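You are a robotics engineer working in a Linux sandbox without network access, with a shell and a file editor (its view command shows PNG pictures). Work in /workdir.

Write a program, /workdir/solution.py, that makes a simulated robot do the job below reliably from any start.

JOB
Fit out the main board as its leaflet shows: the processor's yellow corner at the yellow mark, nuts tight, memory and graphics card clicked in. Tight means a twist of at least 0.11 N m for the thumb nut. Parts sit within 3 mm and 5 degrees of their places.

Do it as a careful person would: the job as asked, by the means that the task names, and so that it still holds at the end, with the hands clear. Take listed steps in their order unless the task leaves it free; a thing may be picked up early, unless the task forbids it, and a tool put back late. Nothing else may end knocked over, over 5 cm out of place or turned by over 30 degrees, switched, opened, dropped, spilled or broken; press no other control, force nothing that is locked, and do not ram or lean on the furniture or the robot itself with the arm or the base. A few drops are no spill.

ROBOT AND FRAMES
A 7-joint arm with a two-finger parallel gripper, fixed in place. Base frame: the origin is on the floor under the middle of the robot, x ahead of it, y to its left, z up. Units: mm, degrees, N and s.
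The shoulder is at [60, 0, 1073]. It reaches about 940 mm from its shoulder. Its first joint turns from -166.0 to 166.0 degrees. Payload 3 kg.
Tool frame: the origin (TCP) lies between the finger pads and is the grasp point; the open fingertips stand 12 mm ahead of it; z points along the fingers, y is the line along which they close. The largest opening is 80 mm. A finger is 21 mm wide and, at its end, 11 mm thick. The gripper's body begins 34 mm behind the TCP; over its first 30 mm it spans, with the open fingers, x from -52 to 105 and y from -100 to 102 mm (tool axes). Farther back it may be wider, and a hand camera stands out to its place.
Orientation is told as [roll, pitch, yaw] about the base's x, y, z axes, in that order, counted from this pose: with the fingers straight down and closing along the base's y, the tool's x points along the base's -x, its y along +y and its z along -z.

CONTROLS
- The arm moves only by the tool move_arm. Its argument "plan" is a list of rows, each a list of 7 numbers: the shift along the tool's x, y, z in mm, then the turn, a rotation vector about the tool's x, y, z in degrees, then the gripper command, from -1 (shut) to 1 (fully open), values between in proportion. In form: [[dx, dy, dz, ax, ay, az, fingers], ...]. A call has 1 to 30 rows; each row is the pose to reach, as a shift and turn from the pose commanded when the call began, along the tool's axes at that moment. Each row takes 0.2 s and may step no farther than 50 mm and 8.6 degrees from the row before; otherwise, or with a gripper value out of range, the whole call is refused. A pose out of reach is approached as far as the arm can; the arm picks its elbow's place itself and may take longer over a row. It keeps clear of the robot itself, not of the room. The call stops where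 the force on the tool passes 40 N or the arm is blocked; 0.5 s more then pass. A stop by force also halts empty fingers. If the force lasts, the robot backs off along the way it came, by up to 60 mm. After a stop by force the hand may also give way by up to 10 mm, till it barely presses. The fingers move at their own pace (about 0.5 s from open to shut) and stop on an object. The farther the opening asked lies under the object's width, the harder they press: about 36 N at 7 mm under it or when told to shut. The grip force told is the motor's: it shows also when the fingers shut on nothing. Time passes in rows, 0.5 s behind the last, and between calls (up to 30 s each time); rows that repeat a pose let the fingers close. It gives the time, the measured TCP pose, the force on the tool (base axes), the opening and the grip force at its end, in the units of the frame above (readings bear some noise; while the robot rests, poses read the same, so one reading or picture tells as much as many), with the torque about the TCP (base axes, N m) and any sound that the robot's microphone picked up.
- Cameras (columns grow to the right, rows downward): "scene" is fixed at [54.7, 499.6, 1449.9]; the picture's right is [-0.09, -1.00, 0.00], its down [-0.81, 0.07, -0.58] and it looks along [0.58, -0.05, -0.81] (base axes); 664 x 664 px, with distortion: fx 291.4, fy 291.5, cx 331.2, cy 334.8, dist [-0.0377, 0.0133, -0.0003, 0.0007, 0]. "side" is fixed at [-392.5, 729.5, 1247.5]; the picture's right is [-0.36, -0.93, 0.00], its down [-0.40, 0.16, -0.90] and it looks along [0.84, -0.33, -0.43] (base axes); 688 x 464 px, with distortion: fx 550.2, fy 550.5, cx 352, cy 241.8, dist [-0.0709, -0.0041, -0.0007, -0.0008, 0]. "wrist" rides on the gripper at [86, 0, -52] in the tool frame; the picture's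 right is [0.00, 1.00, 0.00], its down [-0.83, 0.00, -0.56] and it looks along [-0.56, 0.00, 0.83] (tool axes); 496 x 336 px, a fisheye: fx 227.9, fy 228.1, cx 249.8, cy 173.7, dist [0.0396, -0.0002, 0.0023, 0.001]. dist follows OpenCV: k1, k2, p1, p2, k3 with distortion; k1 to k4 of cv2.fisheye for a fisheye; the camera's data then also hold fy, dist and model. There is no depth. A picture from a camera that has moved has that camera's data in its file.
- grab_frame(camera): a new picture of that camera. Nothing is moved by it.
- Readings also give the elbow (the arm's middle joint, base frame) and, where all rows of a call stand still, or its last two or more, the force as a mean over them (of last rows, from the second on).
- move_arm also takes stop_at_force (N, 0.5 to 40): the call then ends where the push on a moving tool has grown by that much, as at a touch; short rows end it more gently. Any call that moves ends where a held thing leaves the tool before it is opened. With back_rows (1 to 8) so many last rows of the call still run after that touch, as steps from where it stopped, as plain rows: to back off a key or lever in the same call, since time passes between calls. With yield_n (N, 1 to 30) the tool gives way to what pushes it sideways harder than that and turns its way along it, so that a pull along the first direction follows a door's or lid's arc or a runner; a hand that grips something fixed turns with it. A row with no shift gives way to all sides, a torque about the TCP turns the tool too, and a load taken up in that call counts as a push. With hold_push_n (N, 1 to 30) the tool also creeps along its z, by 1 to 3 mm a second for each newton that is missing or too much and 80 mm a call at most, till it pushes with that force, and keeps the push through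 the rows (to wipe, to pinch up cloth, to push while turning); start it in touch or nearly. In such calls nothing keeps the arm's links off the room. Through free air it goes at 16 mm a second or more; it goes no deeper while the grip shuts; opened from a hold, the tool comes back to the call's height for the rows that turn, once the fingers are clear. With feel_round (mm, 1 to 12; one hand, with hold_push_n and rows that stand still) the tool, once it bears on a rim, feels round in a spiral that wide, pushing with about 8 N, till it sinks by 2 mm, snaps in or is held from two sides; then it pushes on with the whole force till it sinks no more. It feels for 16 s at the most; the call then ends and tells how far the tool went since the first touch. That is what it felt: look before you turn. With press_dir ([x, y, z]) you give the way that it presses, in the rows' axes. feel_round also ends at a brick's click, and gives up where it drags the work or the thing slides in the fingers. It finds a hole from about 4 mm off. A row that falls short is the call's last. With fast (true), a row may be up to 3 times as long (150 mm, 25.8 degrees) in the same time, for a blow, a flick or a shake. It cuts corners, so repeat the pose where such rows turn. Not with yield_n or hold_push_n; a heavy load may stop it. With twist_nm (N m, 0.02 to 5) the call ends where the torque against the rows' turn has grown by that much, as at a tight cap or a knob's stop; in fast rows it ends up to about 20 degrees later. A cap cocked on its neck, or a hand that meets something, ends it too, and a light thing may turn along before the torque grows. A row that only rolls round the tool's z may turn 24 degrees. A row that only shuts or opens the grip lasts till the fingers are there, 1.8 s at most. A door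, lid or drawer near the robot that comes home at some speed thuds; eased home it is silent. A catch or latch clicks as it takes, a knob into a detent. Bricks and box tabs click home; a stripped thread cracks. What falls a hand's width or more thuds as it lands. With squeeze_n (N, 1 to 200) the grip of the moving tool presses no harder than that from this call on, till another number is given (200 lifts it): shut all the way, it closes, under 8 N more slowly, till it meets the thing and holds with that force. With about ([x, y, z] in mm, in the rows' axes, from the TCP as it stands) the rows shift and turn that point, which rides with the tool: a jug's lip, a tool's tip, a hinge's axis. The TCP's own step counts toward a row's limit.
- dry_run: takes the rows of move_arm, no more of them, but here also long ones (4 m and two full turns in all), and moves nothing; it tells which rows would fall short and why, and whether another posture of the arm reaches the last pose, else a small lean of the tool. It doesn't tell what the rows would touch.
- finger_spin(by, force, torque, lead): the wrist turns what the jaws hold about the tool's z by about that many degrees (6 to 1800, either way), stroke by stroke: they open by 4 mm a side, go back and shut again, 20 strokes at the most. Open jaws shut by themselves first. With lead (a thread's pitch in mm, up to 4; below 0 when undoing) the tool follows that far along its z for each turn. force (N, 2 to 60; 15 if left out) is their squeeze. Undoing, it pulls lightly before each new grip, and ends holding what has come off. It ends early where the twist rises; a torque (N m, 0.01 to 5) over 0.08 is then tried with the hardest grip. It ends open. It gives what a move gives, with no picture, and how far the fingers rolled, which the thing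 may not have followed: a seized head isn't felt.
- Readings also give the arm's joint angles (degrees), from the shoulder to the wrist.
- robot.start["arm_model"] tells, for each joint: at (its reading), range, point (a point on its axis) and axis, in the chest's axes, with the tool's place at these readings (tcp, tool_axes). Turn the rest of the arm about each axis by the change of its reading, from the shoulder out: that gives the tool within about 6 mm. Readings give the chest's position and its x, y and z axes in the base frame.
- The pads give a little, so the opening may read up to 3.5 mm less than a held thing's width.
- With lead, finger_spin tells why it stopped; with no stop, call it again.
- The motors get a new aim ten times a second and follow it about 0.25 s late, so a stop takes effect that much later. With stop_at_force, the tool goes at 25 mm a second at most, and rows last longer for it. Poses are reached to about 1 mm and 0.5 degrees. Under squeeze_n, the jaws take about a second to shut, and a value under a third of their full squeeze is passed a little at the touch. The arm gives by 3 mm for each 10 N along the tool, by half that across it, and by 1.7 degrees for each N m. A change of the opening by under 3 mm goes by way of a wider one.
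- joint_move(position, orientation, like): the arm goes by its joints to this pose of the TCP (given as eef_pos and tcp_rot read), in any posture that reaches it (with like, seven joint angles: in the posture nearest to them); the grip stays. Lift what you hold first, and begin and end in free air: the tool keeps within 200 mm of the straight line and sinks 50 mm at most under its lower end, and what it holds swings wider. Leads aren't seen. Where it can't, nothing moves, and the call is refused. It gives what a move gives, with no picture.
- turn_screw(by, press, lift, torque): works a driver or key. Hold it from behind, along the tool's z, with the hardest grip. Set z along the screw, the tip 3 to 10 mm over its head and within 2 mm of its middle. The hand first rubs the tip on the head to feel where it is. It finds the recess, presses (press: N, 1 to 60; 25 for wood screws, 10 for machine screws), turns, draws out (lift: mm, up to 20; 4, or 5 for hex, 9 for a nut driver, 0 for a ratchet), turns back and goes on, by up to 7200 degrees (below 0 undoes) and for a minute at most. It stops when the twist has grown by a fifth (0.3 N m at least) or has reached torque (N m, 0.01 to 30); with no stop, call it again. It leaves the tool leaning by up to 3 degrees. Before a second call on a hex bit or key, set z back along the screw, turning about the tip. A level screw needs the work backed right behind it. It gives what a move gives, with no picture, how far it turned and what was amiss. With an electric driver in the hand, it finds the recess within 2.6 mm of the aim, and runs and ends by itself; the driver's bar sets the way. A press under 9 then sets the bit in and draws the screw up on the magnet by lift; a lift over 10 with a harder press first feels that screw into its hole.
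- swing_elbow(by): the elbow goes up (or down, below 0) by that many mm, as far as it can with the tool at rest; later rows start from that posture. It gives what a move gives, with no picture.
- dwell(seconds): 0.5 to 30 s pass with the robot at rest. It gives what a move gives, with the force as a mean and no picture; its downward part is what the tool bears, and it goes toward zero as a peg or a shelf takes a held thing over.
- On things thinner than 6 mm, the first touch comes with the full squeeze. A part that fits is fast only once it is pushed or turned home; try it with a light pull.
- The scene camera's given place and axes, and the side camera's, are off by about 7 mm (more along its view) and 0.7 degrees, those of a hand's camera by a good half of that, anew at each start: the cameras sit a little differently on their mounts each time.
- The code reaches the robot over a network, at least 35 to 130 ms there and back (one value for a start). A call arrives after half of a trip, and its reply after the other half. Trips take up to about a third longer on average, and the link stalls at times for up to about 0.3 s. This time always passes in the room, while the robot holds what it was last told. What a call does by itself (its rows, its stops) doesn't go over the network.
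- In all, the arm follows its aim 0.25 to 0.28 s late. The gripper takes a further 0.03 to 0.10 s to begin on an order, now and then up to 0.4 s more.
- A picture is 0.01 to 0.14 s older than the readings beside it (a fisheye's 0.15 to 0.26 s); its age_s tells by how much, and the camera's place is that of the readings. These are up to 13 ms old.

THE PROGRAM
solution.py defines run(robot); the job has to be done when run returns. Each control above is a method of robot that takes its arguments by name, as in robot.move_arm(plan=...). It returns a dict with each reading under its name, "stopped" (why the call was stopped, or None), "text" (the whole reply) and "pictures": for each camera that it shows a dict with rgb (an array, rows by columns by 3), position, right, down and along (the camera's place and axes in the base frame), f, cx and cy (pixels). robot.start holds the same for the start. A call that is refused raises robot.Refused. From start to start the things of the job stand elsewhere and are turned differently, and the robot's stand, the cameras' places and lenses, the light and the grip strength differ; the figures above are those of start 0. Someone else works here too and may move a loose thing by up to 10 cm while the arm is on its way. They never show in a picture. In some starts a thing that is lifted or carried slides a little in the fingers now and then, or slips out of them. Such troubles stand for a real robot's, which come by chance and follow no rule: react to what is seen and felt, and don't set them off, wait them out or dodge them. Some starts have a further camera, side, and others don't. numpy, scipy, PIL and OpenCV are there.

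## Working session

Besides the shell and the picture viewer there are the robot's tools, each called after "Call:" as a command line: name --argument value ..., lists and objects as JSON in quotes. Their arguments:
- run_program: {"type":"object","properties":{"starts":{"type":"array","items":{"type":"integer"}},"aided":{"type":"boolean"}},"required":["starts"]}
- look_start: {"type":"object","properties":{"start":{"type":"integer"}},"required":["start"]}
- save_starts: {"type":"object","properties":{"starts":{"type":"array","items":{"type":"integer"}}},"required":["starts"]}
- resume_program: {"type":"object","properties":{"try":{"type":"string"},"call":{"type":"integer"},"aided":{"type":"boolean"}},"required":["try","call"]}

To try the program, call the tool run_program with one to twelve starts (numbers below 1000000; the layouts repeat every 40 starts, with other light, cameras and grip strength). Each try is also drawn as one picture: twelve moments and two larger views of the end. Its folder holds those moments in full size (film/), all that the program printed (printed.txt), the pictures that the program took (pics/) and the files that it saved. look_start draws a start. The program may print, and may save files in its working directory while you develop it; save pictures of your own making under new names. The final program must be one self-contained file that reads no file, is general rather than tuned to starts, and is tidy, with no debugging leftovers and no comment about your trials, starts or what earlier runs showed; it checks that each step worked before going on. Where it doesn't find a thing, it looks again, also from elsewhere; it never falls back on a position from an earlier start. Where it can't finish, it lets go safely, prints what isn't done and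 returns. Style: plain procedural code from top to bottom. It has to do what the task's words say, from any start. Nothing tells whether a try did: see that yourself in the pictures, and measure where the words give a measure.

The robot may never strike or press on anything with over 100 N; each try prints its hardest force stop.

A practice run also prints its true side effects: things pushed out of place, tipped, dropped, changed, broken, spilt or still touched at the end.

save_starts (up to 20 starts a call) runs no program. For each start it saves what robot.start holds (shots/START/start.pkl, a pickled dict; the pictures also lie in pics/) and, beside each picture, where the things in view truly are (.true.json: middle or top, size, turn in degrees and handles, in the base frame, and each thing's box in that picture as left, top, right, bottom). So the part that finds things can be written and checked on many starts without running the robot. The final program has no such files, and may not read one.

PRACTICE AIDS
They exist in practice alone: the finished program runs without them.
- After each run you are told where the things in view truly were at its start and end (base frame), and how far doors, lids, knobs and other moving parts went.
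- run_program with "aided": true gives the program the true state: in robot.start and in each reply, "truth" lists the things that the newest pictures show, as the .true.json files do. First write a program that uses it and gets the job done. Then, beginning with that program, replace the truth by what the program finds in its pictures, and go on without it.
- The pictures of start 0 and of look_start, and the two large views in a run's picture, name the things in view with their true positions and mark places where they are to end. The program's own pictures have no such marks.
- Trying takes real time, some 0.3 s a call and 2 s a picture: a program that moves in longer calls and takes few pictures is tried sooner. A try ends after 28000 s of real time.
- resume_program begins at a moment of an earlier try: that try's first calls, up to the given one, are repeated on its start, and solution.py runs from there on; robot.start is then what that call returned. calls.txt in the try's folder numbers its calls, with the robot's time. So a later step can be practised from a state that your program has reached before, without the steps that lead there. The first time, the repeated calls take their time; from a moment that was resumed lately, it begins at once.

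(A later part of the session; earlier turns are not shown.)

```bash
cd /workdir; ls; ls runs | tail -30; wc -l src/*.py; cat dev/lg.sh; cat dev/tail_common.py
```

```text
__pycache__
build.sh
dev
pics
runs
shots
solution.py
src
start0
tab.py
028_start18
028_start19
028_start20
028_start21
028_start22
028_start9
029_start23
029_start24
029_start25
029_start27
029_start28
029_start29
029_start30
029_start31
029_start32
029_start34
029_start37
029_start39
030_start37
030_start4
030_start41
030_start44
030_start52
030_start55
030_start56
030_start61
030_start67
030_start72
030_start78
030_start82
   60 src/10_geometry.py
  312 src/20_vision.py
  174 src/30_models.py
   78 src/35_room.py
  195 src/40_motion.py
  247 src/50_find.py
  367 src/60_handle.py
   89 src/65_drag.py
   86 src/67_card.py
  256 src/70_fit.py
 1864 total
#!/bin/bash
# lg.sh run_start [from-pattern count]
grep -v '^  #\|^held\|^board\|^aim' /workdir/runs/$1/log.txt | sed -e 's/ M \[[^]]*\]//' -e 's/stopped in row \([0-9]*\): the force on the tool changed by as much a*/TOUCH \1/' -e 's/the twist at the wrist rose to the torque asked for/TWIST/' -e "s/'fingers rolled'/rolled/" | cut -c1-190


# ======== development hooks
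import pickle, time, traceback, glob, os
np.set_printoptions(suppress=True, precision=2, linewidth=200)
_print = print
_out = open("log.txt", "w", buffering=1)
def debug(*a, only=True, **k):
    if only: _print(*a, file=_out)
def print(*a, **k):
    debug(*a)
    if str(a[0] if a else "").startswith(("Stopped", "Not ", "END")): _print(*a)
LOG = {"views": [], "marks": {}, "calls": 0}
_snap = snap
def snap():
    v = _snap()
    import inspect
    v["tag"] = "/".join(f.function for f in inspect.stack()[1:5][::-1]); v["n"] = len(LOG["views"]); v["time"] = state["reply"]["time"]
    LOG["views"].append(dict(v, image=None, mount=state["mount"], board=state.get("board"), holder=state.get("holder"), held=dict(state["held"]) if state["held"] else None, fitted=list(state["fitted"])))
    print("  #%d t=%.0f"%(v["n"],v["time"]))
    return v
class Counted:
    def __init__(s, r): s.r = r; s.start = r.start; s.Refused = r.Refused
    def __getattr__(s, n):
        f = getattr(s.r, n)
        def g(*a, **k):
            LOG["calls"] += 1
            t = time.time(); r = f(*a, **k); c = LOG.setdefault("real", {}).setdefault(n, [0, 0]); c[0] += 1; c[1] += time.time() - t
            if r.get("stopped") and "changed by as much" not in r["stopped"] and "twist" not in r["stopped"]:
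                import inspect
                print("   STOP", "/".join(f.function for f in inspect.stack()[1:6][::-1]), r["stopped"], r.get("stops so far"), "t", r.get("time"), r["contact_force"], r["eef_pos"])
            if r.get("heard"): print("   heard", r["heard"], "t", r.get("time"))
            return r
        return g
def plain(): return {k: v for k, v in state.items() if k not in ("robot",)}
def mark(name):
    import copy
    LOG["marks"][name] = (LOG["calls"], copy.deepcopy({k: (v if k != "reply" else {a: b for a, b in v.items() if a != "pictures"}) for k, v in plain().items()}))
    print("MARK", name, "call", LOG["calls"], "t", state["reply"]["time"])
def restore(robot, run, name):
    L = pickle.load(open(glob.glob(f"/workdir/runs/{run}*/log.pkl")[0], "rb"))
    LOG["calls"], s = L["marks"][name]
    state.update(s); state["robot"] = Counted(robot)
def dump():
    LOG["state"] = {k: v for k, v in plain().items() if k != "reply"}
    pickle.dump(LOG, open("log.pkl", "wb"))
def P(T):
    return "(%.2f %.2f %.2f | yaw %.2f tilt %.2f)" % (*T[:3, 3], yaw_of(T), tilt_of(T))
def D(T): return "(%.2f %.2f %.2f | %.2f %.2f %.2f)" % (*T[:3, 3], *turn_of(T))
def brief(t=""):
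    r = state["reply"]
    skip = ('stopped','text','time','eef_pos','tcp_rot','contact_force','mean force','moment','width','gripper_force','joint angles','elbow','chest position','chest axes','pictures','truth','stopped in row',"joints allow a turn about the tool's z of",'stops so far','arm_model')
    print(t, "t", r["time"], "F", r.get("mean force", r["contact_force"]), "M", r["moment"], "w", r["width"], r["gripper_force"], "|", (r["stopped"] or "")[:60], {k: str(v)[:200] for k, v in r.items() if k not in skip and not k.startswith('stopped')} or "")
def truth(name):
    out = {}
    for cam in ("scene", "side"):
        for t in state["robot"].grab_frame(camera=cam)["truth"]:
            if t["name"] == name: out[tuple(t["centre"])] = shift(*t["centre"]) @ spin(z=t["yaw"])
    return list(out.values())
_run = run
def trial(robot): _run(Counted(robot))
T0 = time.time()
def run(robot):
    try: trial(robot)
    except Exception: traceback.print_exc(file=_out); _print("EXC", traceback.format_exc()[-300:])
    finally:
        print("END real %.0f cpu %.0f" % (time.time() - T0, time.process_time()), {k: (v[0], round(v[1])) for k, v in LOG.get("real", {}).items()}, "fitted", len(state.get("fitted", []))); dump()
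```

```bash
cd /workdir; cat src/10_geometry.py src/20_vision.py
```

```text
import cv2
import numpy as np
from scipy.spatial.transform import Rotation

UP = np.array([0.0, 0.0, 1.0])
DOWNWARD = np.diag([-1.0, 1.0, -1.0, 1.0])  # the tool with tcp_rot = [0, 0, 0]


# ---------------------------------------------------------------- frames (4 x 4 matrices, mm and degrees)

def frame(at=(0, 0, 0), turn=(0, 0, 0)):
    """A frame from a place and a rotation vector."""
    result = np.eye(4)
    result[:3, :3] = Rotation.from_rotvec(np.array(turn, float), degrees=True).as_matrix()
    result[:3, 3] = at
    return result


def shift(x=0.0, y=0.0, z=0.0):
    return frame((x, y, z))


def spin(x=0.0, y=0.0, z=0.0):
    return frame(turn=(x, y, z))


def inverse(pose):
    return np.linalg.inv(pose)


def carry(pose, points):
    """Points given in a frame, told in the frame's parent."""
    return np.asarray(points, float) @ pose[:3, :3].T + pose[:3, 3]


def turn_of(pose):
    return Rotation.from_matrix(pose[:3, :3]).as_rotvec(degrees=True)


def yaw_of(pose):
    return np.degrees(np.arctan2(-pose[0, 1], pose[1, 1]))


def tilt_of(pose):
    return np.degrees(np.arccos(np.clip(pose[2, 2], -1, 1)))


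def wrap(angle):
    return (angle + 180.0) % 360.0 - 180.0


def unit(vectors):
    vectors = np.asarray(vectors, float)
    return vectors / np.maximum(np.linalg.norm(vectors, axis=-1, keepdims=True), 1e-9)


def gap(first, second):
    """Distance and angle between two frames."""
    step = inverse(first) @ second
    return np.linalg.norm(step[:3, 3]), np.linalg.norm(turn_of(step))


# ---------------------------------------------------------------- pictures

GAMMA = 2.2


def make_view(picture, tool=None, width=80.0):
    """A picture with its lens and its frame; a wrist picture also keeps the tool's frame and the opening."""
    told = np.eye(4)
    told[:3, :3] = Rotation.from_matrix(np.array([picture[k] for k in ("right", "down", "along")]).T).as_matrix()
    told[:3, 3] = picture["position"]
    image = cv2.GaussianBlur(np.asarray(picture["rgb"], np.float32) ** GAMMA, (0, 0), 0.5) ** (1 / GAMMA)
    return {"image": image, "told": told, "tool": tool, "width": width,
            "focus": np.array([picture["f"], picture.get("fy", picture["f"])]),
            "middle": np.array([picture["cx"], picture["cy"]]),
            "dist": np.array(picture.get("dist", np.zeros(5)), float), "fisheye": picture.get("model") == "fisheye"}


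def by_hue(view):
    """The view by its yellowness alone; in it, brass looks the same in light and shade."""
    image = view["image"]
    yellow = image[..., :2].min(2)
    return dict(view, image=130 * np.dstack([yellow, yellow, image[..., 2]]) / (image.mean(2, keepdims=True) + 15))


def camera_of(view):
    return view["told"] if view["tool"] is None else view["tool"] @ state["mount"]


def to_pixels(view, local):
    """Pixels of points given in the camera's frame."""
    k = view["dist"]
    if view["fisheye"]:
        radius = np.maximum(np.hypot(local[..., 0], local[..., 1]), 1e-9)
        angle = np.arctan2(radius, local[..., 2])
        a2 = angle ** 2
        flat = local[..., :2] * (angle * (1 + a2 * (k[0] + a2 * (k[1] + a2 * (k[2] + a2 * k[3])))) / radius)[..., None]
    else:
        x, y = np.moveaxis(local[..., :2] / np.maximum(local[..., 2:], 1e-3), -1, 0)
        r2 = np.minimum(x * x + y * y, 4.0)
        gain = 1 + r2 * (k[0] + r2 * (k[1] + r2 * k[4]))
        flat = np.stack([x * gain + 2 * k[2] * x * y + k[3] * (r2 + 2 * x * x),
                         y * gain + 2 * k[3] * x * y + k[2] * (r2 + 2 * y * y)], -1)
    return flat * view["focus"] + view["middle"]


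def project(view, points):
    return to_pixels(view, carry(inverse(camera_of(view)), points))


def colours_at(view, pixels):
    flat = pixels.reshape(-1, 2).astype(np.float32)
    padded = np.resize(flat, (len(flat) // 1000 + 1, 1000, 2))
    colours = cv2.remap(view["image"], padded, None, cv2.INTER_LINEAR, borderMode=cv2.BORDER_REPLICATE)
    return colours.reshape(-1, 3)[:len(flat)].reshape(*pixels.shape[:-1], 3)


def hidden_by(eye, points, boxes):
    """Which points lie behind one of the boxes (low and high corners), seen from the eye."""
    rays = points - eye
    rays = np.where(np.abs(rays) < 1e-9, 1e-9, rays)
    hidden = np.zeros(points.shape[:-1], bool)
    for low, high in boxes:
        near, far = (np.array(low) - eye) / rays, (np.array(high) - eye) / rays
        enter, leave = np.minimum(near, far).max(-1), np.maximum(near, far).min(-1)
        hidden |= (enter < leave) & (enter < 1) & (leave > 0)
    return hidden


def finger_boxes(width, margin=0.0):
    """The fingers in the tool frame, at this opening."""
    boxes = []
    for inner, outer, top, tip in ((0, 12, -11, 12), (4, 20, -22, -8), (10, 27, -36, -18)):
        for side in (-1, 1):
            low, high = sorted((side * (width / 2 + inner), side * (width / 2 + outer)))
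            boxes.append((np.array([-10.5, low, top]) - margin, np.array([10.5, high, tip]) + margin))
    return boxes


def in_sight(view, points):
    """Which points fall inside the picture and are neither behind the hand nor behind the view's screens."""
    camera = camera_of(view)
    local = carry(inverse(camera), points)
    pixels = to_pixels(view, local)
    size = np.array(view["image"].shape[1::-1])
    seen = (local[..., 2] > 5) & (pixels > 3).all(-1) & (pixels < size - 4).all(-1)
    if view["tool"] is not None:
        to_tool = inverse(view["tool"])
        seen &= np.linalg.norm(pixels - view["middle"], axis=-1) < 0.49 * size[0]
        boxes = finger_boxes(view["width"], 1.5) + [((-26, -102, -105), (26, 102, -32))]
        seen &= ~hidden_by(carry(to_tool, camera[:3, 3]), carry(to_tool, points), boxes)
    for pose, boxes in view.get("screens", ()):
        seen &= ~hidden_by(carry(inverse(pose), camera[:3, 3]), carry(inverse(pose), points), boxes)
    return seen


# ---------------------------------------------------------------- outlines, and fitting them to pictures
# An outline is a table with a row for each edge point: its place, the edge's direction, the direction
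# into the face, the face's normal, and the mix of red, green and blue that is higher inside than outside.

def edge(start, end, normal, mix, step=2.0, margin=0.8):
    """A straight edge with its face on the left, seen against the normal."""
    start, end = np.array(start, float), np.array(end, float)
    length = np.linalg.norm(end - start)
    along = (end - start) / length
    count = max(1, round((length - 2 * margin) / step))
    places = start + np.outer(margin + (np.arange(count) + 0.5) / count * (length - 2 * margin), along)
    return np.c_[places, np.tile(np.r_[along, np.cross(normal, along), normal, mix], (count, 1))]


def chain(corners, z, mix, steps, margin=0.8):
    """Edges of a level face, from corner to corner counterclockwise."""
    return np.vstack([edge((*a, z), (*b, z), UP, mix, step, margin) for a, b, step in zip(corners, corners[1:], steps)])


def polygon(corners, z, mix, step=2.0):
    return chain([*corners, corners[0]], z, mix, [step] * len(corners))


def rectangle(x0, x1, y0, y1, z, mix, step=2.0):
    return polygon([(x0, y0), (x1, y0), (x1, y1), (x0, y1)], z, mix, step)


def disc(x, y, z, radius, mix, count=12):
    angle = np.arange(count) * 2 * np.pi / count
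    out = np.c_[np.cos(angle), np.sin(angle), np.zeros(count)]
    return np.c_[out * radius + (x, y, z), np.cross(UP, out), -out, np.tile(np.r_[UP, mix], (count, 1))]


def box_contour(eye, low, high, mix, step=3.0):
    """The edges that bound a box as the eye sees it."""
    low, high = np.array(low, float), np.array(high, float)
    middle, half, axes = (low + high) / 2, (high - low) / 2, np.eye(3)
    rows = []
    for normal in (*axes, *-axes):
        for side in (*axes, *-axes):
            if normal @ side == 0 and (eye - middle) @ normal > half @ abs(normal) \
                    and (eye - middle) @ side <= half @ abs(side):
                along = np.cross(normal, side)
                part = edge(middle + half * (normal + side - along), middle + half * (normal + side + along),
                            normal, mix, step)
                sight = unit(eye - part[:, :3])
                part[:, 6:9], part[:, 9:12] = unit(np.cross(sight, along)), sight
                rows.append(part)
    return np.vstack(rows)


def drum_contour(eye, radius, bottom, top, mix, count=16):
    """The edges that bound an upright cylinder as the eye sees it."""
    rims = [disc(0, 0, z, radius, mix, count) for z in (bottom, top)]
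    facing = ((rims[0][:, :2] - eye[:2]) * rims[0][:, 6:8]).sum(1) > 0
    rows = [rims[0][facing != (eye[2] < bottom)], rims[1][facing != (eye[2] > top)]]
    if not facing.any():
        rows = [rims[int(eye[2] > top)]]
    else:
        swing = np.degrees(np.arccos(min(radius / np.hypot(*eye[:2]), 1)))
        for side in (-1, 1):
            out = carry(spin(z=side * swing), unit(eye * (1, 1, 0)))
            rows.append(edge(radius * out + bottom * UP, radius * out + top * UP, np.cross(out, UP), mix))
            rows[-1][:, 6:9] = -out
    rows = np.vstack(rows)
    rows[:, 9:12] = unit(eye - rows[:, :3])
    inward = unit(np.cross(rows[:, 9:12], rows[:, 3:6]))
    rows[:, 6:9] = inward * np.sign((inward * ((bottom + top) / 2 * UP - rows[:, :3])).sum(1, keepdims=True))
    return rows


def behind_drum(eye, points, radius, bottom, top):
    """Which points have an upright cylinder on their line of sight, before or behind them."""
    line = points[:, None] + np.linspace(-40, 40, 161)[:, None] * unit(eye - points)[:, None]
    return ((np.hypot(line[..., 0], line[..., 1]) < radius) & (line[..., 2] > bottom) & (line[..., 2] < top)).any(1)


def placed(pose, outline):
    """An outline moved by a frame."""
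    turned = (outline[:, 3:12].reshape(-1, 3, 3) @ pose[:3, :3].T).reshape(-1, 9)
    return np.c_[carry(pose, outline[:, :3]), turned, outline[:, 12:]]


def half_light(view, pixels, along, across):
    """Edge pixels moved across their edges to where the light is half the one side's and half the other's."""
    for _ in range(2):
        line = pixels[:, None] + np.linspace(-2.2, 2.2, 9)[:, None] * across[:, None]
        light = sum(colours_at(view, line + k * along[:, None]) ** GAMMA for k in (-0.7, 0.7))
        light -= light[:, :1]
        blend = np.clip((light * light[:, -1:]).sum(2) / ((light[:, -1:] ** 2).sum(2) + 1), 0, 1)
        pixels = pixels + np.clip(2.2 - 0.55 * (blend.sum(1, keepdims=True) - 0.5), -0.8, 0.8) * across
    return pixels


def match_edges(view, outline, pose, reach):
    """For each edge point in sight: the nearest fitting edge in the picture, within reach pixels."""
    eye = carry(inverse(pose), camera_of(view)[:3, 3])
    rows = outline(eye) if callable(outline) else outline
    rows = rows[(unit(eye - rows[:, :3]) * rows[:, 9:12]).sum(1) > 0.12]
    rows = rows[in_sight(view, carry(pose, rows[:, :3]))]
    pixels, ahead, inside = (project(view, carry(pose, rows[:, :3] + d))
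                             for d in (0, 0.2 * rows[:, 3:6], 0.2 * rows[:, 6:9]))
    along = unit(ahead - pixels)
    across = along[:, ::-1] * (1, -1)
    across *= np.sign((across * (inside - pixels)).sum(1, keepdims=True))
    steps = np.arange(-reach - 1, reach + 1.01, 0.5)
    line = pixels[:, None] + steps[:, None] * across[:, None]
    colours = sum(colours_at(view, line + k * along[:, None]) for k in (-0.7, 0.7)) / 2
    level = (colours * rows[:, None, 12:15]).sum(2)
    rise = level[:, 3:] - level[:, :-3]
    steps = (steps[3:] + steps[:-3]) / 2
    left, peak, right = rise[:, :-2], rise[:, 1:-1], rise[:, 2:]
    merit = np.where((peak >= left) & (peak > right), peak, 0) * np.exp(-0.5 * (steps[1:-1] / reach) ** 2)
    best = np.arange(len(rows)), merit.argmax(1)
    left, peak, right = left[best], peak[best], right[best]
    offset = steps[1:-1][best[1]] + 0.25 * (right - left) / np.maximum(2 * peak - left - right, 1e-3)
    weight = np.clip((peak / (colours.mean((1, 2)) + 30) - 0.025) / 0.08, 0, 1) * (merit[best] > 0)
    goal = half_light(view.get("plain", view), pixels + np.clip(offset, -reach, reach)[:, None] * across, along, across)
    return {"rows": rows, "across": across, "goal": goal, "weight": weight}


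def misses(views, matches, pose, mount):
    """How many pixels each edge point lies off its match."""
    return np.concatenate([
        ((to_pixels(view, carry(inverse(view["tool"] @ mount) @ pose, match["rows"][:, :3])) - match["goal"])
         * match["across"]).sum(1) for view, match in zip(views, matches)])


def fit(outline, guess, views, slack, reaches=(6, 4, 3, 2, 2), mount_slack=(0,) * 6, axes=None, least=0):
    """Moves the outline from the guess till it lies on the wrist pictures' edges.

    slack tells how far the guess may be off along and about the axes; mount_slack does so for the camera's
    mount, which is then corrected too. Returns the pose and the share of the edge points in sight (counted as
    no fewer than least) that were found.
    """
    pivot = shift(*guess[:3, 3]) if axes is None else axes
    spread = np.array([*slack, *mount_slack], float)
    free = np.flatnonzero(spread)
    values, mount = np.zeros(12), state["mount"]

    def frames(v):
        return pivot @ frame(v[:3], v[3:6]) @ inverse(pivot) @ guess, mount @ frame(v[6:9], v[9:])

    for reach in reaches:
        matches = [match_edges(view, outline, frames(values)[0], reach) for view in views]
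        weight = np.concatenate([match["weight"] for match in matches])
        if len(weight) < 6:
            return guess, 0.0
        miss = misses(views, matches, *frames(values))
        slope = np.array([misses(views, matches, *frames(values + 0.01 * np.eye(12)[i])) - miss
                          for i in free]).T / 0.01
        step, prior = np.zeros(len(free)), 1 / spread[free] ** 2
        for scale in reach * np.array([0.6, 0.4, 0.25, 0.2, 0.2]):
            trust = weight / (1 + ((miss + slope @ step) / scale) ** 2) ** 2
            step = -np.linalg.solve(slope.T @ (slope * trust[:, None]) + np.diag(prior),
                                    slope.T @ (trust * miss) + prior * values[free])
        values[free] += step
        pose, state["mount"] = frames(values)
    return pose, float(weight @ np.exp(-0.5 * ((miss + slope @ step) / 0.7) ** 2)) / max(len(weight), least)


def search(outline, middle, span, step, turns, view, probe, keep=5):
    """Of the turns on a level grid round a place: the poses at which the outline best parts inside from outside."""
    offsets = np.arange(-span, span + 0.01, step)
    places = np.array([(x, y, 0) for x in offsets for y in offsets]) + middle
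    camera, merits, drawn_for = camera_of(view), [], np.zeros(3)
    for turn in turns:
        eye = carry(inverse(turn), camera[:3, 3] - middle)
        if unit(eye) @ unit(drawn_for) < 0.985:
            rows, drawn_for = outline(eye) if callable(outline) else outline, eye
            rows = rows[np.linspace(0, len(rows) - 1, min(len(rows), 110)).astype(int)]
        probes = carry(turn, rows[:, :3] + probe * np.array([1, -1])[:, None, None] * rows[:, 6:9])
        local = (probes @ camera[:3, :3])[:, None] + carry(inverse(camera), places)[:, None]
        inside, outside = colours_at(view, to_pixels(view, local.astype(np.float32)))
        contrast = ((inside - outside) * rows[:, 12:15]).sum(2) / ((inside + outside).mean(2) / 2 + 30)
        merits.append(np.clip(contrast / 0.2, -0.5, 1).mean(1))
    chosen = []
    for index in np.argsort(-np.concatenate(merits))[:300]:
        pose = shift(*places[index % len(places)]) @ turns[index // len(places)]
        if len(chosen) < keep and all(np.greater(gap(pose, other), (2.5 * probe, 12)).any() for other in chosen):
            chosen.append(pose)
    return chosen


def yawed(yaws, pose=np.eye(4)):
    return [spin(z=yaw) @ pose for yaw in yaws]


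def best_fit(outline, guesses, views, slack, **options):
    return max((fit(outline, guess, views, slack, **options) for guess in guesses), key=lambda found: found[1])


def plan_picture(view, middle, span, step):
    """The level plane round a place as the view shows it: the grid's points and their colours, black if unseen."""
    offsets = np.arange(-span, span + 0.01, step)
    points = np.stack([*np.meshgrid(offsets, offsets, indexing="ij"), np.zeros((len(offsets),) * 2)], -1) + middle
    return points, colours_at(view, project(view, points)) * in_sight(view, points)[..., None]


def tint(colours, mix):
    """How strongly the colours hold a mix, whatever their brightness."""
    return colours @ np.array(mix, np.float32) / (colours.mean(-1) + 15)


def patches(view, middle, span, mix, least, size, count=3):
    """Middles of the patches, about size mm wide, whose tint passes the least; the plainest first."""
    step = max(size / 12, span / 200)
    points, colours = plan_picture(view, middle, span, step)
    mask = np.clip((tint(colours, mix) - least) / 0.1 + 0.5, 0, 1).astype(np.float32)
    inner, outer = (cv2.GaussianBlur(mask, (0, 0), k * size / step, borderType=cv2.BORDER_CONSTANT) for k in (0.33, 0.8))
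    fill, found = inner - 0.8 * outer, []
    while len(found) < count and fill.max() > 0.08:
        found.append(points[np.unravel_index(fill.argmax(), fill.shape)])
        fill[np.linalg.norm(points - found[-1], axis=-1) < size] = 0
    return found
```

```bash
cd /workdir; cat src/30_models.py src/35_room.py src/40_motion.py
```

```text
# ---------------------------------------------------------------- the things' shapes (mm)

BRIGHT, DARK = (0.4, 0.3, 0.3), (-0.4, -0.3, -0.3)
NOT_GREEN, GREEN = (1, 0, 0), (-0.7, 1, -0.3)
YELLOW, RED, BLUE, PINK = (0.6, 0.4, -1), (1, -0.7, -0.3), (-1, 0.3, 0.7), (0.9, -1.5, 0.6)
GOLD, BRASS, SILVER = (0.35, 0.2, -1), (0.08, 0.92, -1), (-0.2, 0.4, 0.8)

TABLE_Z = 740.0


def block_of(x, y, half_x, half_y, bottom, top):
    """A box as its low and high corners."""
    return np.array([x - half_x, y - half_y, bottom], float), np.array([x + half_x, y + half_y, top], float)


# Main board: origin in the middle of its green face, x toward the port block, y toward the graphics slot.
BOARD_Z = TABLE_Z + 27.4
STUDS = [(-39, -63), (39, 15), (39, -63), (-39, 15)]
SLOTS_X = (-69, 69)
LOOKALIKES = {"memory stick": [(x, -92.4, 11) for x in SLOTS_X],  # the red latches; the yellow mark and the gold rings
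              "processor": [(-28.5, -52.6, 0), *[(x, y, 2) for x in (-96, 96) for y in (-96, 96)]]}


def board_outline():
    guide = np.vstack([edge((23.55, 12, 5.9), (23.55, 23.55, 5.9), UP, NOT_GREEN),
                       edge((23.55, 23.55, 5.9), (12, 23.55, 5.9), UP, NOT_GREEN),
                       edge((20.3, 20.3, 5.9), (20.3, 12, 5.9), UP, BRIGHT),
                       edge((12, 20.3, 5.9), (20.3, 20.3, 5.9), UP, BRIGHT)])
    return np.vstack([
        polygon([(-35.1, -49.5), (-25.3, -58.9), (-25.3, -49.5)], 0.2, YELLOW),
        disc(0, 36, 3.9, 9.6, NOT_GREEN, 24),
        rectangle(-36.9, 60.9, 61.4, 70.5, 10.45, NOT_GREEN, 4),
        rectangle(-50, 50, -89.35, -86.75, 10.8, BRIGHT, 8),
        *[placed(shift(0, -24) @ spin(z=yaw), guide) for yaw in (0, 90, 180, 270)],
        *[disc(x, -80.9, 5.45, 2.5, BRIGHT, 6) for x in range(-27, 28, 9)],
        *[disc(x, y, 10.75, 5.3, NOT_GREEN) for x, y in STUDS],
        *[disc(x, y, 1.75, 2.3, YELLOW, 6) for x in (-96, 96) for y in (-96, 96)],
        *[rectangle(x - 4.3, x + 4.3, -96.85, -87.95, 13.1, RED) for x in SLOTS_X],
        *[rectangle(x - 4.3, x + 4.3, 39.9, 48.85, 13.1, NOT_GREEN) for x in SLOTS_X]])


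BOARD = board_outline()
BOARD_BOXES = [block_of(0, 0, 112.5, 112.5, -27, -0.5), block_of(95.5, -29, 8.5, 59, 0, 19.5),
               block_of(-94.5, -42.5, 5.5, 26.5, 0, 12), block_of(0, -92.5, 50, 5.5, 0, 10),
               block_of(10, 91, 60, 5.5, 0, 11.7), block_of(12, 66, 48, 4, 0, 9.5),
               block_of(0, -81, 30, 3, 0, 5.5), block_of(0, 36, 8, 8, 0, 4), block_of(0, -24, 20, 20, 0, 3),
               *[block_of(x, y - 24, 4, 4, 0, 6) for x in (-20, 20) for y in (-20, 20)],
               *[block_of(x, -24, 4, 72, 0, 8) for x in SLOTS_X],
               *[block_of(x, y, 4.3, 4.5, 0, 13) for x in SLOTS_X for y in (-92.4, 44.4)],
               *[block_of(x, y, half, half, 0, top) for x, y in STUDS for half, top in ((4.5, 11), (1.5, 23))]]

# Parts holder: origin in the middle of its pink face, y away from the robot.
HOLDER_Z = TABLE_Z + 9
HOLDER = np.vstack([placed(spin(z=yaw), edge((15 - half, -other, 0), (half - 15, -other, 0), UP, PINK, 6))
                    for yaw, half, other in ((0, 122.4, 160), (90, 160, 122.4), (180, 122.4, 160), (270, 160, 122.4))])
PEDESTAL = (59.3, -120.3)
HOLDER_BOXES = [block_of(0, 0, 122.5, 160, -9, 0), block_of(*PEDESTAL, 15, 15, 0, 9), block_of(45, 0, 20, 20, 0, 6),
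                *[block_of(x, -128, 2, 2, 0, 8) for x in (7, -30, -67, -104)],
                *[block_of(x, y, 10.5, 8.5, 0, 15) for x in (-97.5, -47.5) for y in (-51, 39)],
                *[block_of(x, y, 10, 4, 0, 30) for x in (-52, 50) for y in (94, 141)], block_of(0, 121.5, 72, 11.5, 0, 11)]
CARD_HOME = (1, 117.8, 56.4)


# The parts have their origins in their middles, and their axes as they lie on the board.

PROCESSOR = np.vstack([polygon([(-18.2, -18.2), (-3.3, -18.2), (-18.2, -3.3)], 2.6, YELLOW, 1.5),
                       rectangle(-19.3, 19.3, -19.3, 19.3, 2.0, SILVER, 3)])


def cooler_outline(eye):
    arm = np.vstack([disc(55.2, 0, -6.55, 2.65, DARK, 8), np.roll(disc(55.2, 0, -6.55, 7.45, SILVER, 14), 3, 0)[:7],
                     edge((38, -7.45, -6.55), (55, -7.45, -6.55), UP, SILVER, 3),
                     edge((55, 7.45, -6.55), (38, 7.45, -6.55), UP, SILVER, 3)])
    arms = np.vstack([placed(spin(z=yaw), arm) for yaw in (45, 135, 225, 315)])
    side = np.vstack([edge((22.05, -16, 9.5), (22.05, 16, 9.5), UP, BLUE, 4), disc(17.5, 17.5, 9.9, 1.7, NOT_GREEN, 6)])
    return np.vstack([arms[~hidden_by(eye, arms[:, :3], [block_of(0, 0, 25, 25, -6, 9)])],
                      *[placed(spin(z=yaw), side) for yaw in (0, 90, 180, 270)],
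                      *[disc(x, 0, 12.3, 8.15, NOT_GREEN, 20) for x in (-10.5, 10.5)],
                      *[disc(x, 0, 12.3, 2.65, DARK, 8) for x in (-10.5, 10.5)]])


def nut_outline(eye):
    head, neck = drum_contour(eye, 7.9, 1.1, 13, GOLD, 24), drum_contour(eye, 5.05, -12.8, 1.1, GOLD)
    return np.vstack([head[~behind_drum(eye, head[:, :3], 5.5, -13, -1)],
                      neck[~behind_drum(eye, neck[:, :3], 8.5, 0.5, 13)]])


def stick_face(side):
    """A frame in a memory stick: x along it, y toward its top, z out of the face on that side."""
    return spin(y=90 * side) @ spin(z=90 * side)


def memory_outline(eye):
    side = 1 if eye[0] > 0 else -1
    cap = box_contour(eye, (-3.48, -61.1, 15.2), (3.48, -42.1, 20.5), RED, 1.2)
    cap[cap[:, 2] < 15.3, 0] = 3.48 * side
    if abs(unit(eye)[0]) < 0.62:
        return np.vstack([cap, chain([(3.47, -42), (3.47, 61.1), (-3.47, 61.1), (-3.47, -42)], 20.5, SILVER, (4, 1, 4))])
    bar = box_contour(eye, (-3.48, -42, 15.2), (3.48, 61.1, 20.5), SILVER, 6)
    face = np.vstack([chain([(-61.2, 9), (-61.2, -13.6), (61.2, -13.6), (61.2, 9)], 3.4, BRIGHT, (4, 7, 4)),
                      chain([(-66.2, -16.5), (-66.2, -20.1), (66.2, -20.1), (66.2, -16.5)], 0.65, GOLD, (2, 7, 2))])
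    return np.vstack([cap[::2], bar[bar[:, 2] > 17], placed(stick_face(side), face)])


def card_outline(eye):
    stripes = [polygon([(x, -30), (x + 5.5, -30), (x + 25.55, 33.1), (x + 20.05, 33.1)], 0, BLUE, 7)
               for x in (-71.3, -61.35, -51.4)]
    plate = np.vstack([*stripes, rectangle(-84.15, 79.9, -43, 45.95, 0, BRIGHT, 10)])
    rows = [placed(shift(y=-18.4) @ spin(x=90), plate)]
    for x, top, left, right in ((-66.3, 5.1, -5.2, 1.7), (-59.6, 5.1, 1.7, -2), (-47.1, 5.7, 2.8, -3.5),
                                (-37.85, 5.7, 3.1, -4.5), (-18.6, 5.7, 3.1, 2.5)):  # the stems of the maker's name
        rows += [chain([(x + 1.1, right), (x + 1.1, top), (x - 1.1, top), (x - 1.1, left)], 50.05, BRIGHT, (2, 2, 2), 0.4),
                 chain([(x - 1.1, -5.2), (x + 1.1, -5.2)], 50.05, BRIGHT, (2,))]
    rim = chain([(80, 15.35), (-84.1, 15.35), (-84.1, -15.35), (80, -15.35)], 46.8, DARK, (6.5, 4, 6.5))
    rim[:, 9:12] = unit(eye - rim[:, :3])
    rim[:, 6:9] = unit(np.cross(rim[:, 9:12], rim[:, 3:6]))
    rim[:, :3] -= 3 * rim[:, 6:9]  # the cover's edges are rounded
    rows.append(rim[rim[:, 8] < 0.05])
    if eye[0] > 75:  # the bracket's top
        rows.append(chain([(84.7, 18.2), (83.25, 18.2), (83.25, -18.2), (84.7, -18.2)], 56.7, BRIGHT, (2, 2.5, 2), 0.4))
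    if eye[0] > 88:  # its ports
        rows += [placed(shift(84.55) @ spin(y=90), rectangle(z, z + 16, -12.55, -6.3, 0, DARK, 4)) for z in (-32.5, -7.9)]
    return np.vstack(rows)


def tipped(angle, height, yaw_step):
    return [(frame(turn=angle * np.array(axis)), height, yaw_step) for axis in ((1, 0, 0), (-1, 0, 0), (0, 1, 0), (0, -1, 0))]


# For each part: its outline, how many of its points must be in sight, and its boxes; the coloured spot that gives it
# away (place, mix, least tint, size); the ways it rests (turn, height of its middle, step between the yaws tried) and
# how far such a pose may be off; the ways it may lie after a fall; and the places that the holder has for it.
PARTS = {
    "processor": {
        "outline": PROCESSOR, "points": 35, "boxes": [block_of(0, 0, 20, 20, -2, 2)],
        "spot": ((-13.2, -13.2, 2.6), GOLD, 0.14, 10), "rests": [(spin(), 7, 6)], "slack": (5, 5, 5, 1, 1, 5),
        "falls": [(spin(), 16, 6), *tipped(18, 9, 6)], "homes": [(*PEDESTAL, 11)]},
    "water block": {
        "outline": cooler_outline, "points": 80,
        "boxes": [block_of(0, 0, 25, 25, -12, 10),
                  *[block_of(x * k, y * k, 7, 7, -9, -7) for x in (-1, 1) for y in (-1, 1) for k in (30, 39)]],
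        "spot": ((0, 0, 10), BLUE, 0.12, 44), "rests": [(spin(), 16, 6)], "slack": (6, 6, 6, 6, 6, 6),
        "falls": [(spin(), 30, 6), *tipped(18, 24, 6)], "homes": [(45, 0, 18)]},
    "thumb nut": {
        "outline": nut_outline, "points": 16,
        "boxes": [block_of(0, 0, 7, 7, 1, 13), block_of(0, 0, 4.5, 4.5, -13, 1)],
        "spot": ((0, 0, 3), BRASS, 0.42, 20),
        "rests": [(spin(), 13, 360), (spin(x=180), 13, 360), (spin(x=90), 8, 20)], "slack": (4, 4, 0.5, 0.5, 0.5, 10),
        "falls": [(spin(x=tilt), height, 20) for tilt, height in ((30, 14), (65, 12), (90, 16), (115, 11))], "homes": []},
    "memory stick": {
        "outline": memory_outline, "points": 45, "boxes": [block_of(0, 0, 3.3, 66.5, -20.5, 20.5)],
        "spot": ((0, -51.7, 18), PINK, 0.62, 14), "rests": [(spin(), 20.5, 2)], "slack": (4, 4, 0.7, 0.3, 0.3, 4),
        "falls": [(spin(), 32, 3), *[(spin(x=pitch) @ spin(y=side * tilt), height, 3) for side in (-1, 1)
                                     for pitch, tilt, height in ((0, 90, 4), (0, 90, 19), (0, 60, 13), (0, 30, 20),
                                                                 (13, 85, 17), (-13, 85, 17))]],
        "homes": [(-47.5, -5, 20.5), (-97.5, -5, 20.5)]},
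    "graphics card": {
        "outline": card_outline, "points": 80,
        "boxes": [block_of(0, 0, 85, 18.5, -45, 50), block_of(84, 0, 1, 18.5, 50, 57), block_of(0, -14, 45, 1, -56, -45)],
        "spot": ((-47, -18.5, 4), BLUE, 0.12, 34), "rests": [(spin(), 56, 4)], "slack": (8, 8, 2, 2, 1, 5),
        "falls": [(spin(x=-tilt), height, 4) for tilt, height in
                  ((0, 66), (-25, 57), (20, 51), (45, 46), (60, 39), (75, 30), (90, 18.5))],
        "homes": [CARD_HOME]},
}
FALLEN_SLACK = (8, 8, 8, 12, 12, 8)

# The leaflet's steps: each part and its place on the board.
STEPS = [("processor", shift(0, -24, 5.4)),
         ("water block", shift(0, -24, 19.4)),
         *[("thumb nut", shift(x, y, 25.9)) for x, y in STUDS],
         *[("memory stick", shift(x, -24, 22.9)) for x in SLOTS_X],
         ("graphics card", shift(12, 80, 58.5))]


# ---------------------------------------------------------------- keeping clear of things

def box_points(boxes, step):
    """Points that fill the boxes."""
    grids = [np.meshgrid(*[np.linspace(a, b, int(np.ceil((b - a) / step)) + 1) for a, b in zip(low, high)])
             for low, high in boxes]
    return np.vstack([np.stack(grid, -1).reshape(-1, 3) for grid in grids])


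HAND_BOXES = [block_of(0, 0, 26, 102, -46, -34), block_of(0, 0, 32, 102, -110, -46), block_of(0, 0, 50, 50, -220, -110),
              block_of(70, 0, 44, 15, -90, -42), block_of(-41, 0, 11, 15, -90, -44), block_of(-39, 0, 7, 65, -95, -55)]
HAND_POINTS = box_points(HAND_BOXES, 14)


def hand_points(opening):
    """Points of the hand in the tool frame."""
    return np.vstack([HAND_POINTS, box_points(finger_boxes(opening), 6)])


def moving_points():
    """Points of the hand as it is now, and of what it holds."""
    held, points = state["held"], hand_points(state["width"])
    return np.vstack([points, carry(held["pose"], box_points(PARTS[held["kind"]]["boxes"], 10))]) if held else points


def fitted_things():
    return [(state["board"] @ place, PARTS[kind]["boxes"]) for kind, place in state["fitted"]]


def loose_things(parts):
    return [(part["pose"], PARTS[part["kind"]]["boxes"]) for part in parts]


def obstacles(but=None):
    """The known things as frames with their boxes."""
    things = [(np.eye(4), [block_of(0, 0, 2000, 2000, TABLE_Z - 200, TABLE_Z)])]
    things += [(state[name], boxes) for name, boxes in (("board", BOARD_BOXES), ("holder", HOLDER_BOXES)) if name in state]
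    return things + loose_things(part for part in state["loose"] if part is not but) + fitted_things()


def clearance(points, things):
    """The least distance from the points to the things, up to 30 mm."""
    least = 30.0
    for pose, boxes in things:
        local = carry(inverse(pose), points)
        low, high = np.min([box[0] for box in boxes], 0) - least, np.max([box[1] for box in boxes], 0) + least
        local = local[((local > low) & (local < high)).all(1)]
        for low, high in boxes if len(local) else ():
            beyond = np.maximum(low - local, local - high)
            least = min(least, (np.linalg.norm(np.maximum(beyond, 0), axis=1) + np.minimum(beyond.max(1), 0)).min())
    return least


def room_along(poses, points, things):
    return clearance(np.vstack([carry(pose, points) for pose in poses]), things)


def lies_on(name, half_x, half_y, place):
    return (np.abs(carry(inverse(state[name]), place)[:2]) < (half_x, half_y)).all()


def on_holder(place):
    return lies_on("holder", 122.5, 160, place)


def on_board(place):
    return lies_on("board", 112.5, 112.5, place)


def ground_under(place):
    """The height of the face that a thing at this place would rest on."""
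    if on_board(place):
        return BOARD_Z
    spot = carry(inverse(state["holder"]), place)[:2]
    tops = [high[2] for low, high in HOLDER_BOXES[:3] if (spot > low[:2]).all() and (spot < high[:2]).all()]
    return HOLDER_Z + max(tops) if tops else TABLE_Z


# ---------------------------------------------------------------- moving the arm

SHOULDER = np.array([60.0, 0.0, 1073.0])
STRETCH = 704.0  # farthest place of the wrist from the shoulder that is used
CLEAR_Z = 830.0  # low things that the job does not use end under this height
CARRY_Z = 803.0  # and those next to the holder under this

state = {}


class Trouble(Exception):
    """A step did not work."""


def note(reply):
    """Keeps a reply's readings."""
    pose = np.eye(4)
    pose[:3, :3] = Rotation.from_euler("xyz", reply["tcp_rot"], degrees=True).as_matrix() @ DOWNWARD[:3, :3]
    pose[:3, 3] = reply["eef_pos"]
    state.update(reply=reply, tool=pose, width=reply["width"])
    if "snap" in str(reply.get("heard")) or "click" in str(reply.get("heard")):
        state["clicked"] = True
    return reply


def begin(robot):
    note(robot.start)
    told = make_view(robot.start["pictures"]["wrist"])["told"]
    state.update(robot=robot, aim=state["tool"], opening=state["width"], mount=inverse(state["tool"]) @ told,
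                 loose=[], fitted=[], met=[], empty=[], held=None, placed=None, surveyed=False, clicked=False,
                 drawn=np.eye(4))


def send(poses, **options):
    """One call of move_arm through these poses. Tells whether it ran to its end."""
    steps = [inverse(state["aim"]) @ pose for pose in poses]
    fingers = float(np.clip(state["opening"] / 40 - 1, -1, 1))
    plan = [[*map(float, step[:3, 3]), *map(float, turn_of(step)), fingers] for step in steps]
    reply = note(state["robot"].move_arm(plan=plan, **options))
    ended = reply["stopped"] is None and "out of reach" not in reply["text"]
    resting = len(poses) > 1 and np.allclose(poses[-1], poses[-2])
    adrift = "hold_push_n" in options or (resting and gap(poses[-1], state["tool"])[0] > 3.5)  # a push shifts the aim
    debug("   adrift", D(inverse(state["tool"]) @ poses[-1]), options, only=adrift and ended)
    state["aim"] = poses[-1] if ended and not adrift else state["tool"]
    return ended


def bearing(place):
    """The direction from the shoulder to a place."""
    return np.degrees(np.arctan2(place[1] - SHOULDER[1], place[0] - SHOULDER[0]))


def wrist_roll(pose):
    """The last joint's angle at a pose, about; of the two ways round, the one nearer the joint's middle."""
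    return wrap(bearing(pose[:3, 3]) - yaw_of(pose) + 45) - 45


def wrist_bend(pose):
    """The last joint but one's angle at a pose, about."""
    flange = carry(pose, (0, 0, -207)) - SHOULDER
    lean = np.arctan2(pose[:3, 2] @ unit(flange * (1, 1, 0)), -pose[2, 2])
    out, up = np.hypot(*flange[:2]) - 88 * np.cos(lean), flange[2] - 88 * np.sin(lean)
    span, upper_arm, forearm = np.hypot(out, up), 326.6, 392.8
    fold = np.arccos(np.clip((forearm ** 2 + span ** 2 - upper_arm ** 2) / (2 * forearm * span), -1, 1))
    return 78 + np.degrees(np.arctan2(up, out) - fold - lean)


def overreach(pose):
    """By how much a tool pose lies beyond the arm's stretch; below 0 within it."""
    flange = carry(pose, (0, 0, -207)) - SHOULDER
    along = flange @ pose[:3, 2]
    return np.hypot(along, np.linalg.norm(flange - along * pose[:3, 2]) - 88) - STRETCH


def path(start, goal, step):
    """Poses on the straight way between two poses, rolling the way that the wrist allows."""
    roll = wrap(yaw_of(goal) - yaw_of(start))
    expected = state["reply"]["joint angles"][6] + wrap(bearing(goal[:3, 3]) - bearing(start[:3, 3])) - roll
    if abs(roll) > 25:
        roll += 360 * round((expected - wrist_roll(goal)) / 360)
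    lean = turn_of(inverse(spin(z=roll) @ start) @ goal)
    way = goal[:3, 3] - start[:3, 3]
    count = max(1, int(np.ceil(max(np.linalg.norm(way) / step, (abs(roll) + np.linalg.norm(lean)) / 8.3) - 0.01)))
    poses = []
    for share in np.arange(1, count + 1) / count:
        poses.append(spin(z=roll * share) @ start @ frame(turn=lean * share))
        poses[-1][:3, 3] = start[:3, 3] + way * share
    return poses


def follow(poses, **options):
    """Takes the tool through the poses. Tells whether it got to the last."""
    rows = [row for before, pose in zip([state["aim"], *poses], poses) for row in path(before, pose, 48)]
    return all(send(rows[first:first + 24], **options) for first in range(0, len(rows), 24))


def move(goal, step=45.0, rest=0, **options):
    return follow(path(state["aim"], goal, step) + [goal] * rest, **options)


def go(goal, **options):
    """A move through free air."""
    if not move(goal, **options):
        raise Trouble("the arm was stopped on its way")


def raised(pose, height):
    return shift(z=height) @ pose


def withdrawn(tool, distance):
    """The tool drawn back from a grip: upward, or along its fingers if one of them stands over the other."""
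    return tool @ shift(z=-distance) if abs(tool[2, 1]) > 0.2 else raised(tool, distance)


def at_height(pose, z):
    return raised(pose, z - pose[2, 3])


def within_reach(pose):
    """The pose, drawn level toward the shoulder as far as the arm's stretch asks."""
    while overreach(pose) > 0:
        pose = shift(*(2 * unit((SHOULDER - pose[:3, 3]) * (1, 1, 0)))) @ pose
    return pose


def too_low(pose, points):
    """By how much the hand, or what it carries between holder and board, is lower than is safe among unknown things."""
    floor = CLEAR_Z if state["surveyed"] else CLEAR_Z + 50
    lowest = carry(pose, points)[:, 2].min() + (CLEAR_Z - CARRY_Z if state["held"] else 0)
    return floor - min(lowest, carry(pose, HAND_POINTS)[:, 2].min())


def travel(goal, rest=2):
    """Up, across above the things on the way, and down to the goal."""
    start, points, things = state["aim"], moving_points(), obstacles()
    for rise in range(0, 200, 10):
        ends = [raised(pose, max(too_low(pose, points) + rise, 0)) for pose in (start, goal)]
        across = [within_reach(pose) for pose in path(*ends, 28)[:-1]] + ends[1:]
        if room_along(across, points, things) > 14:
            break
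    if not follow(path(start, ends[0], 30) + across + path(ends[1], goal, 30) + [goal] * rest):
        raise Trouble("the arm was stopped on its way")


def settle(goal, within=0.4):
    """Brings the tool exactly to a nearby pose: small strokes work the joints' friction off."""
    for _ in range(5):
        if not follow(path(state["aim"], goal, 5) + [raised(goal, 0.2 * (row % 2)) for row in range(1, 7)]):
            raise Trouble("the arm was stopped on its way")
        error = state["tool"][:3, 3] - goal[:3, 3]
        turn_error = turn_of(inverse(goal) @ state["tool"])
        if np.linalg.norm(error * (1, 1, 0.6)) < within and np.linalg.norm(turn_error) < within:
            return
        state["aim"] = shift(*(0.6 * error)) @ state["aim"] @ frame(turn=0.6 * turn_error)


def downward():
    """The way down in the axes of the tool."""
    return list(map(float, -state["aim"][2, :3]))


def push_down(force, rows, **options):
    send([state["aim"]] * rows, hold_push_n=force, press_dir=downward(), **options)


def set_fingers(opening, squeeze=200):
    """Opens or shuts the fingers to so many mm."""
    state["opening"] = opening
    send([state["aim"]] * 2, squeeze_n=squeeze)


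def snap():
    """A wrist picture; the tool must have come to rest."""
    picture = state["robot"].grab_frame(camera="wrist")["pictures"]["wrist"]
    return make_view(picture, state["tool"], state["width"])


def viewpoint(target, distance, yaw, dip):
    """The tool pose at which the camera looks at a target along a yaw, dip degrees below level."""
    camera_dip = np.degrees(np.arcsin(state["mount"][2, 2]))
    pose = spin(z=yaw) @ spin(y=dip - camera_dip) @ DOWNWARD
    pose[:3, 3] = np.array(target) - carry(pose @ state["mount"], (0, 0, distance))
    return pose


def look(target, distance, yaw, dip):
    """Goes to a viewpoint, no lower than is safe, and takes a picture."""
    pose, points, things = within_reach(viewpoint(target, distance, yaw, dip)), moving_points(), obstacles()
    while too_low(pose, points) > 0 or clearance(carry(pose, points), things) < 15:
        pose = within_reach(raised(pose, 5))
    travel(pose)
    return snap()
```

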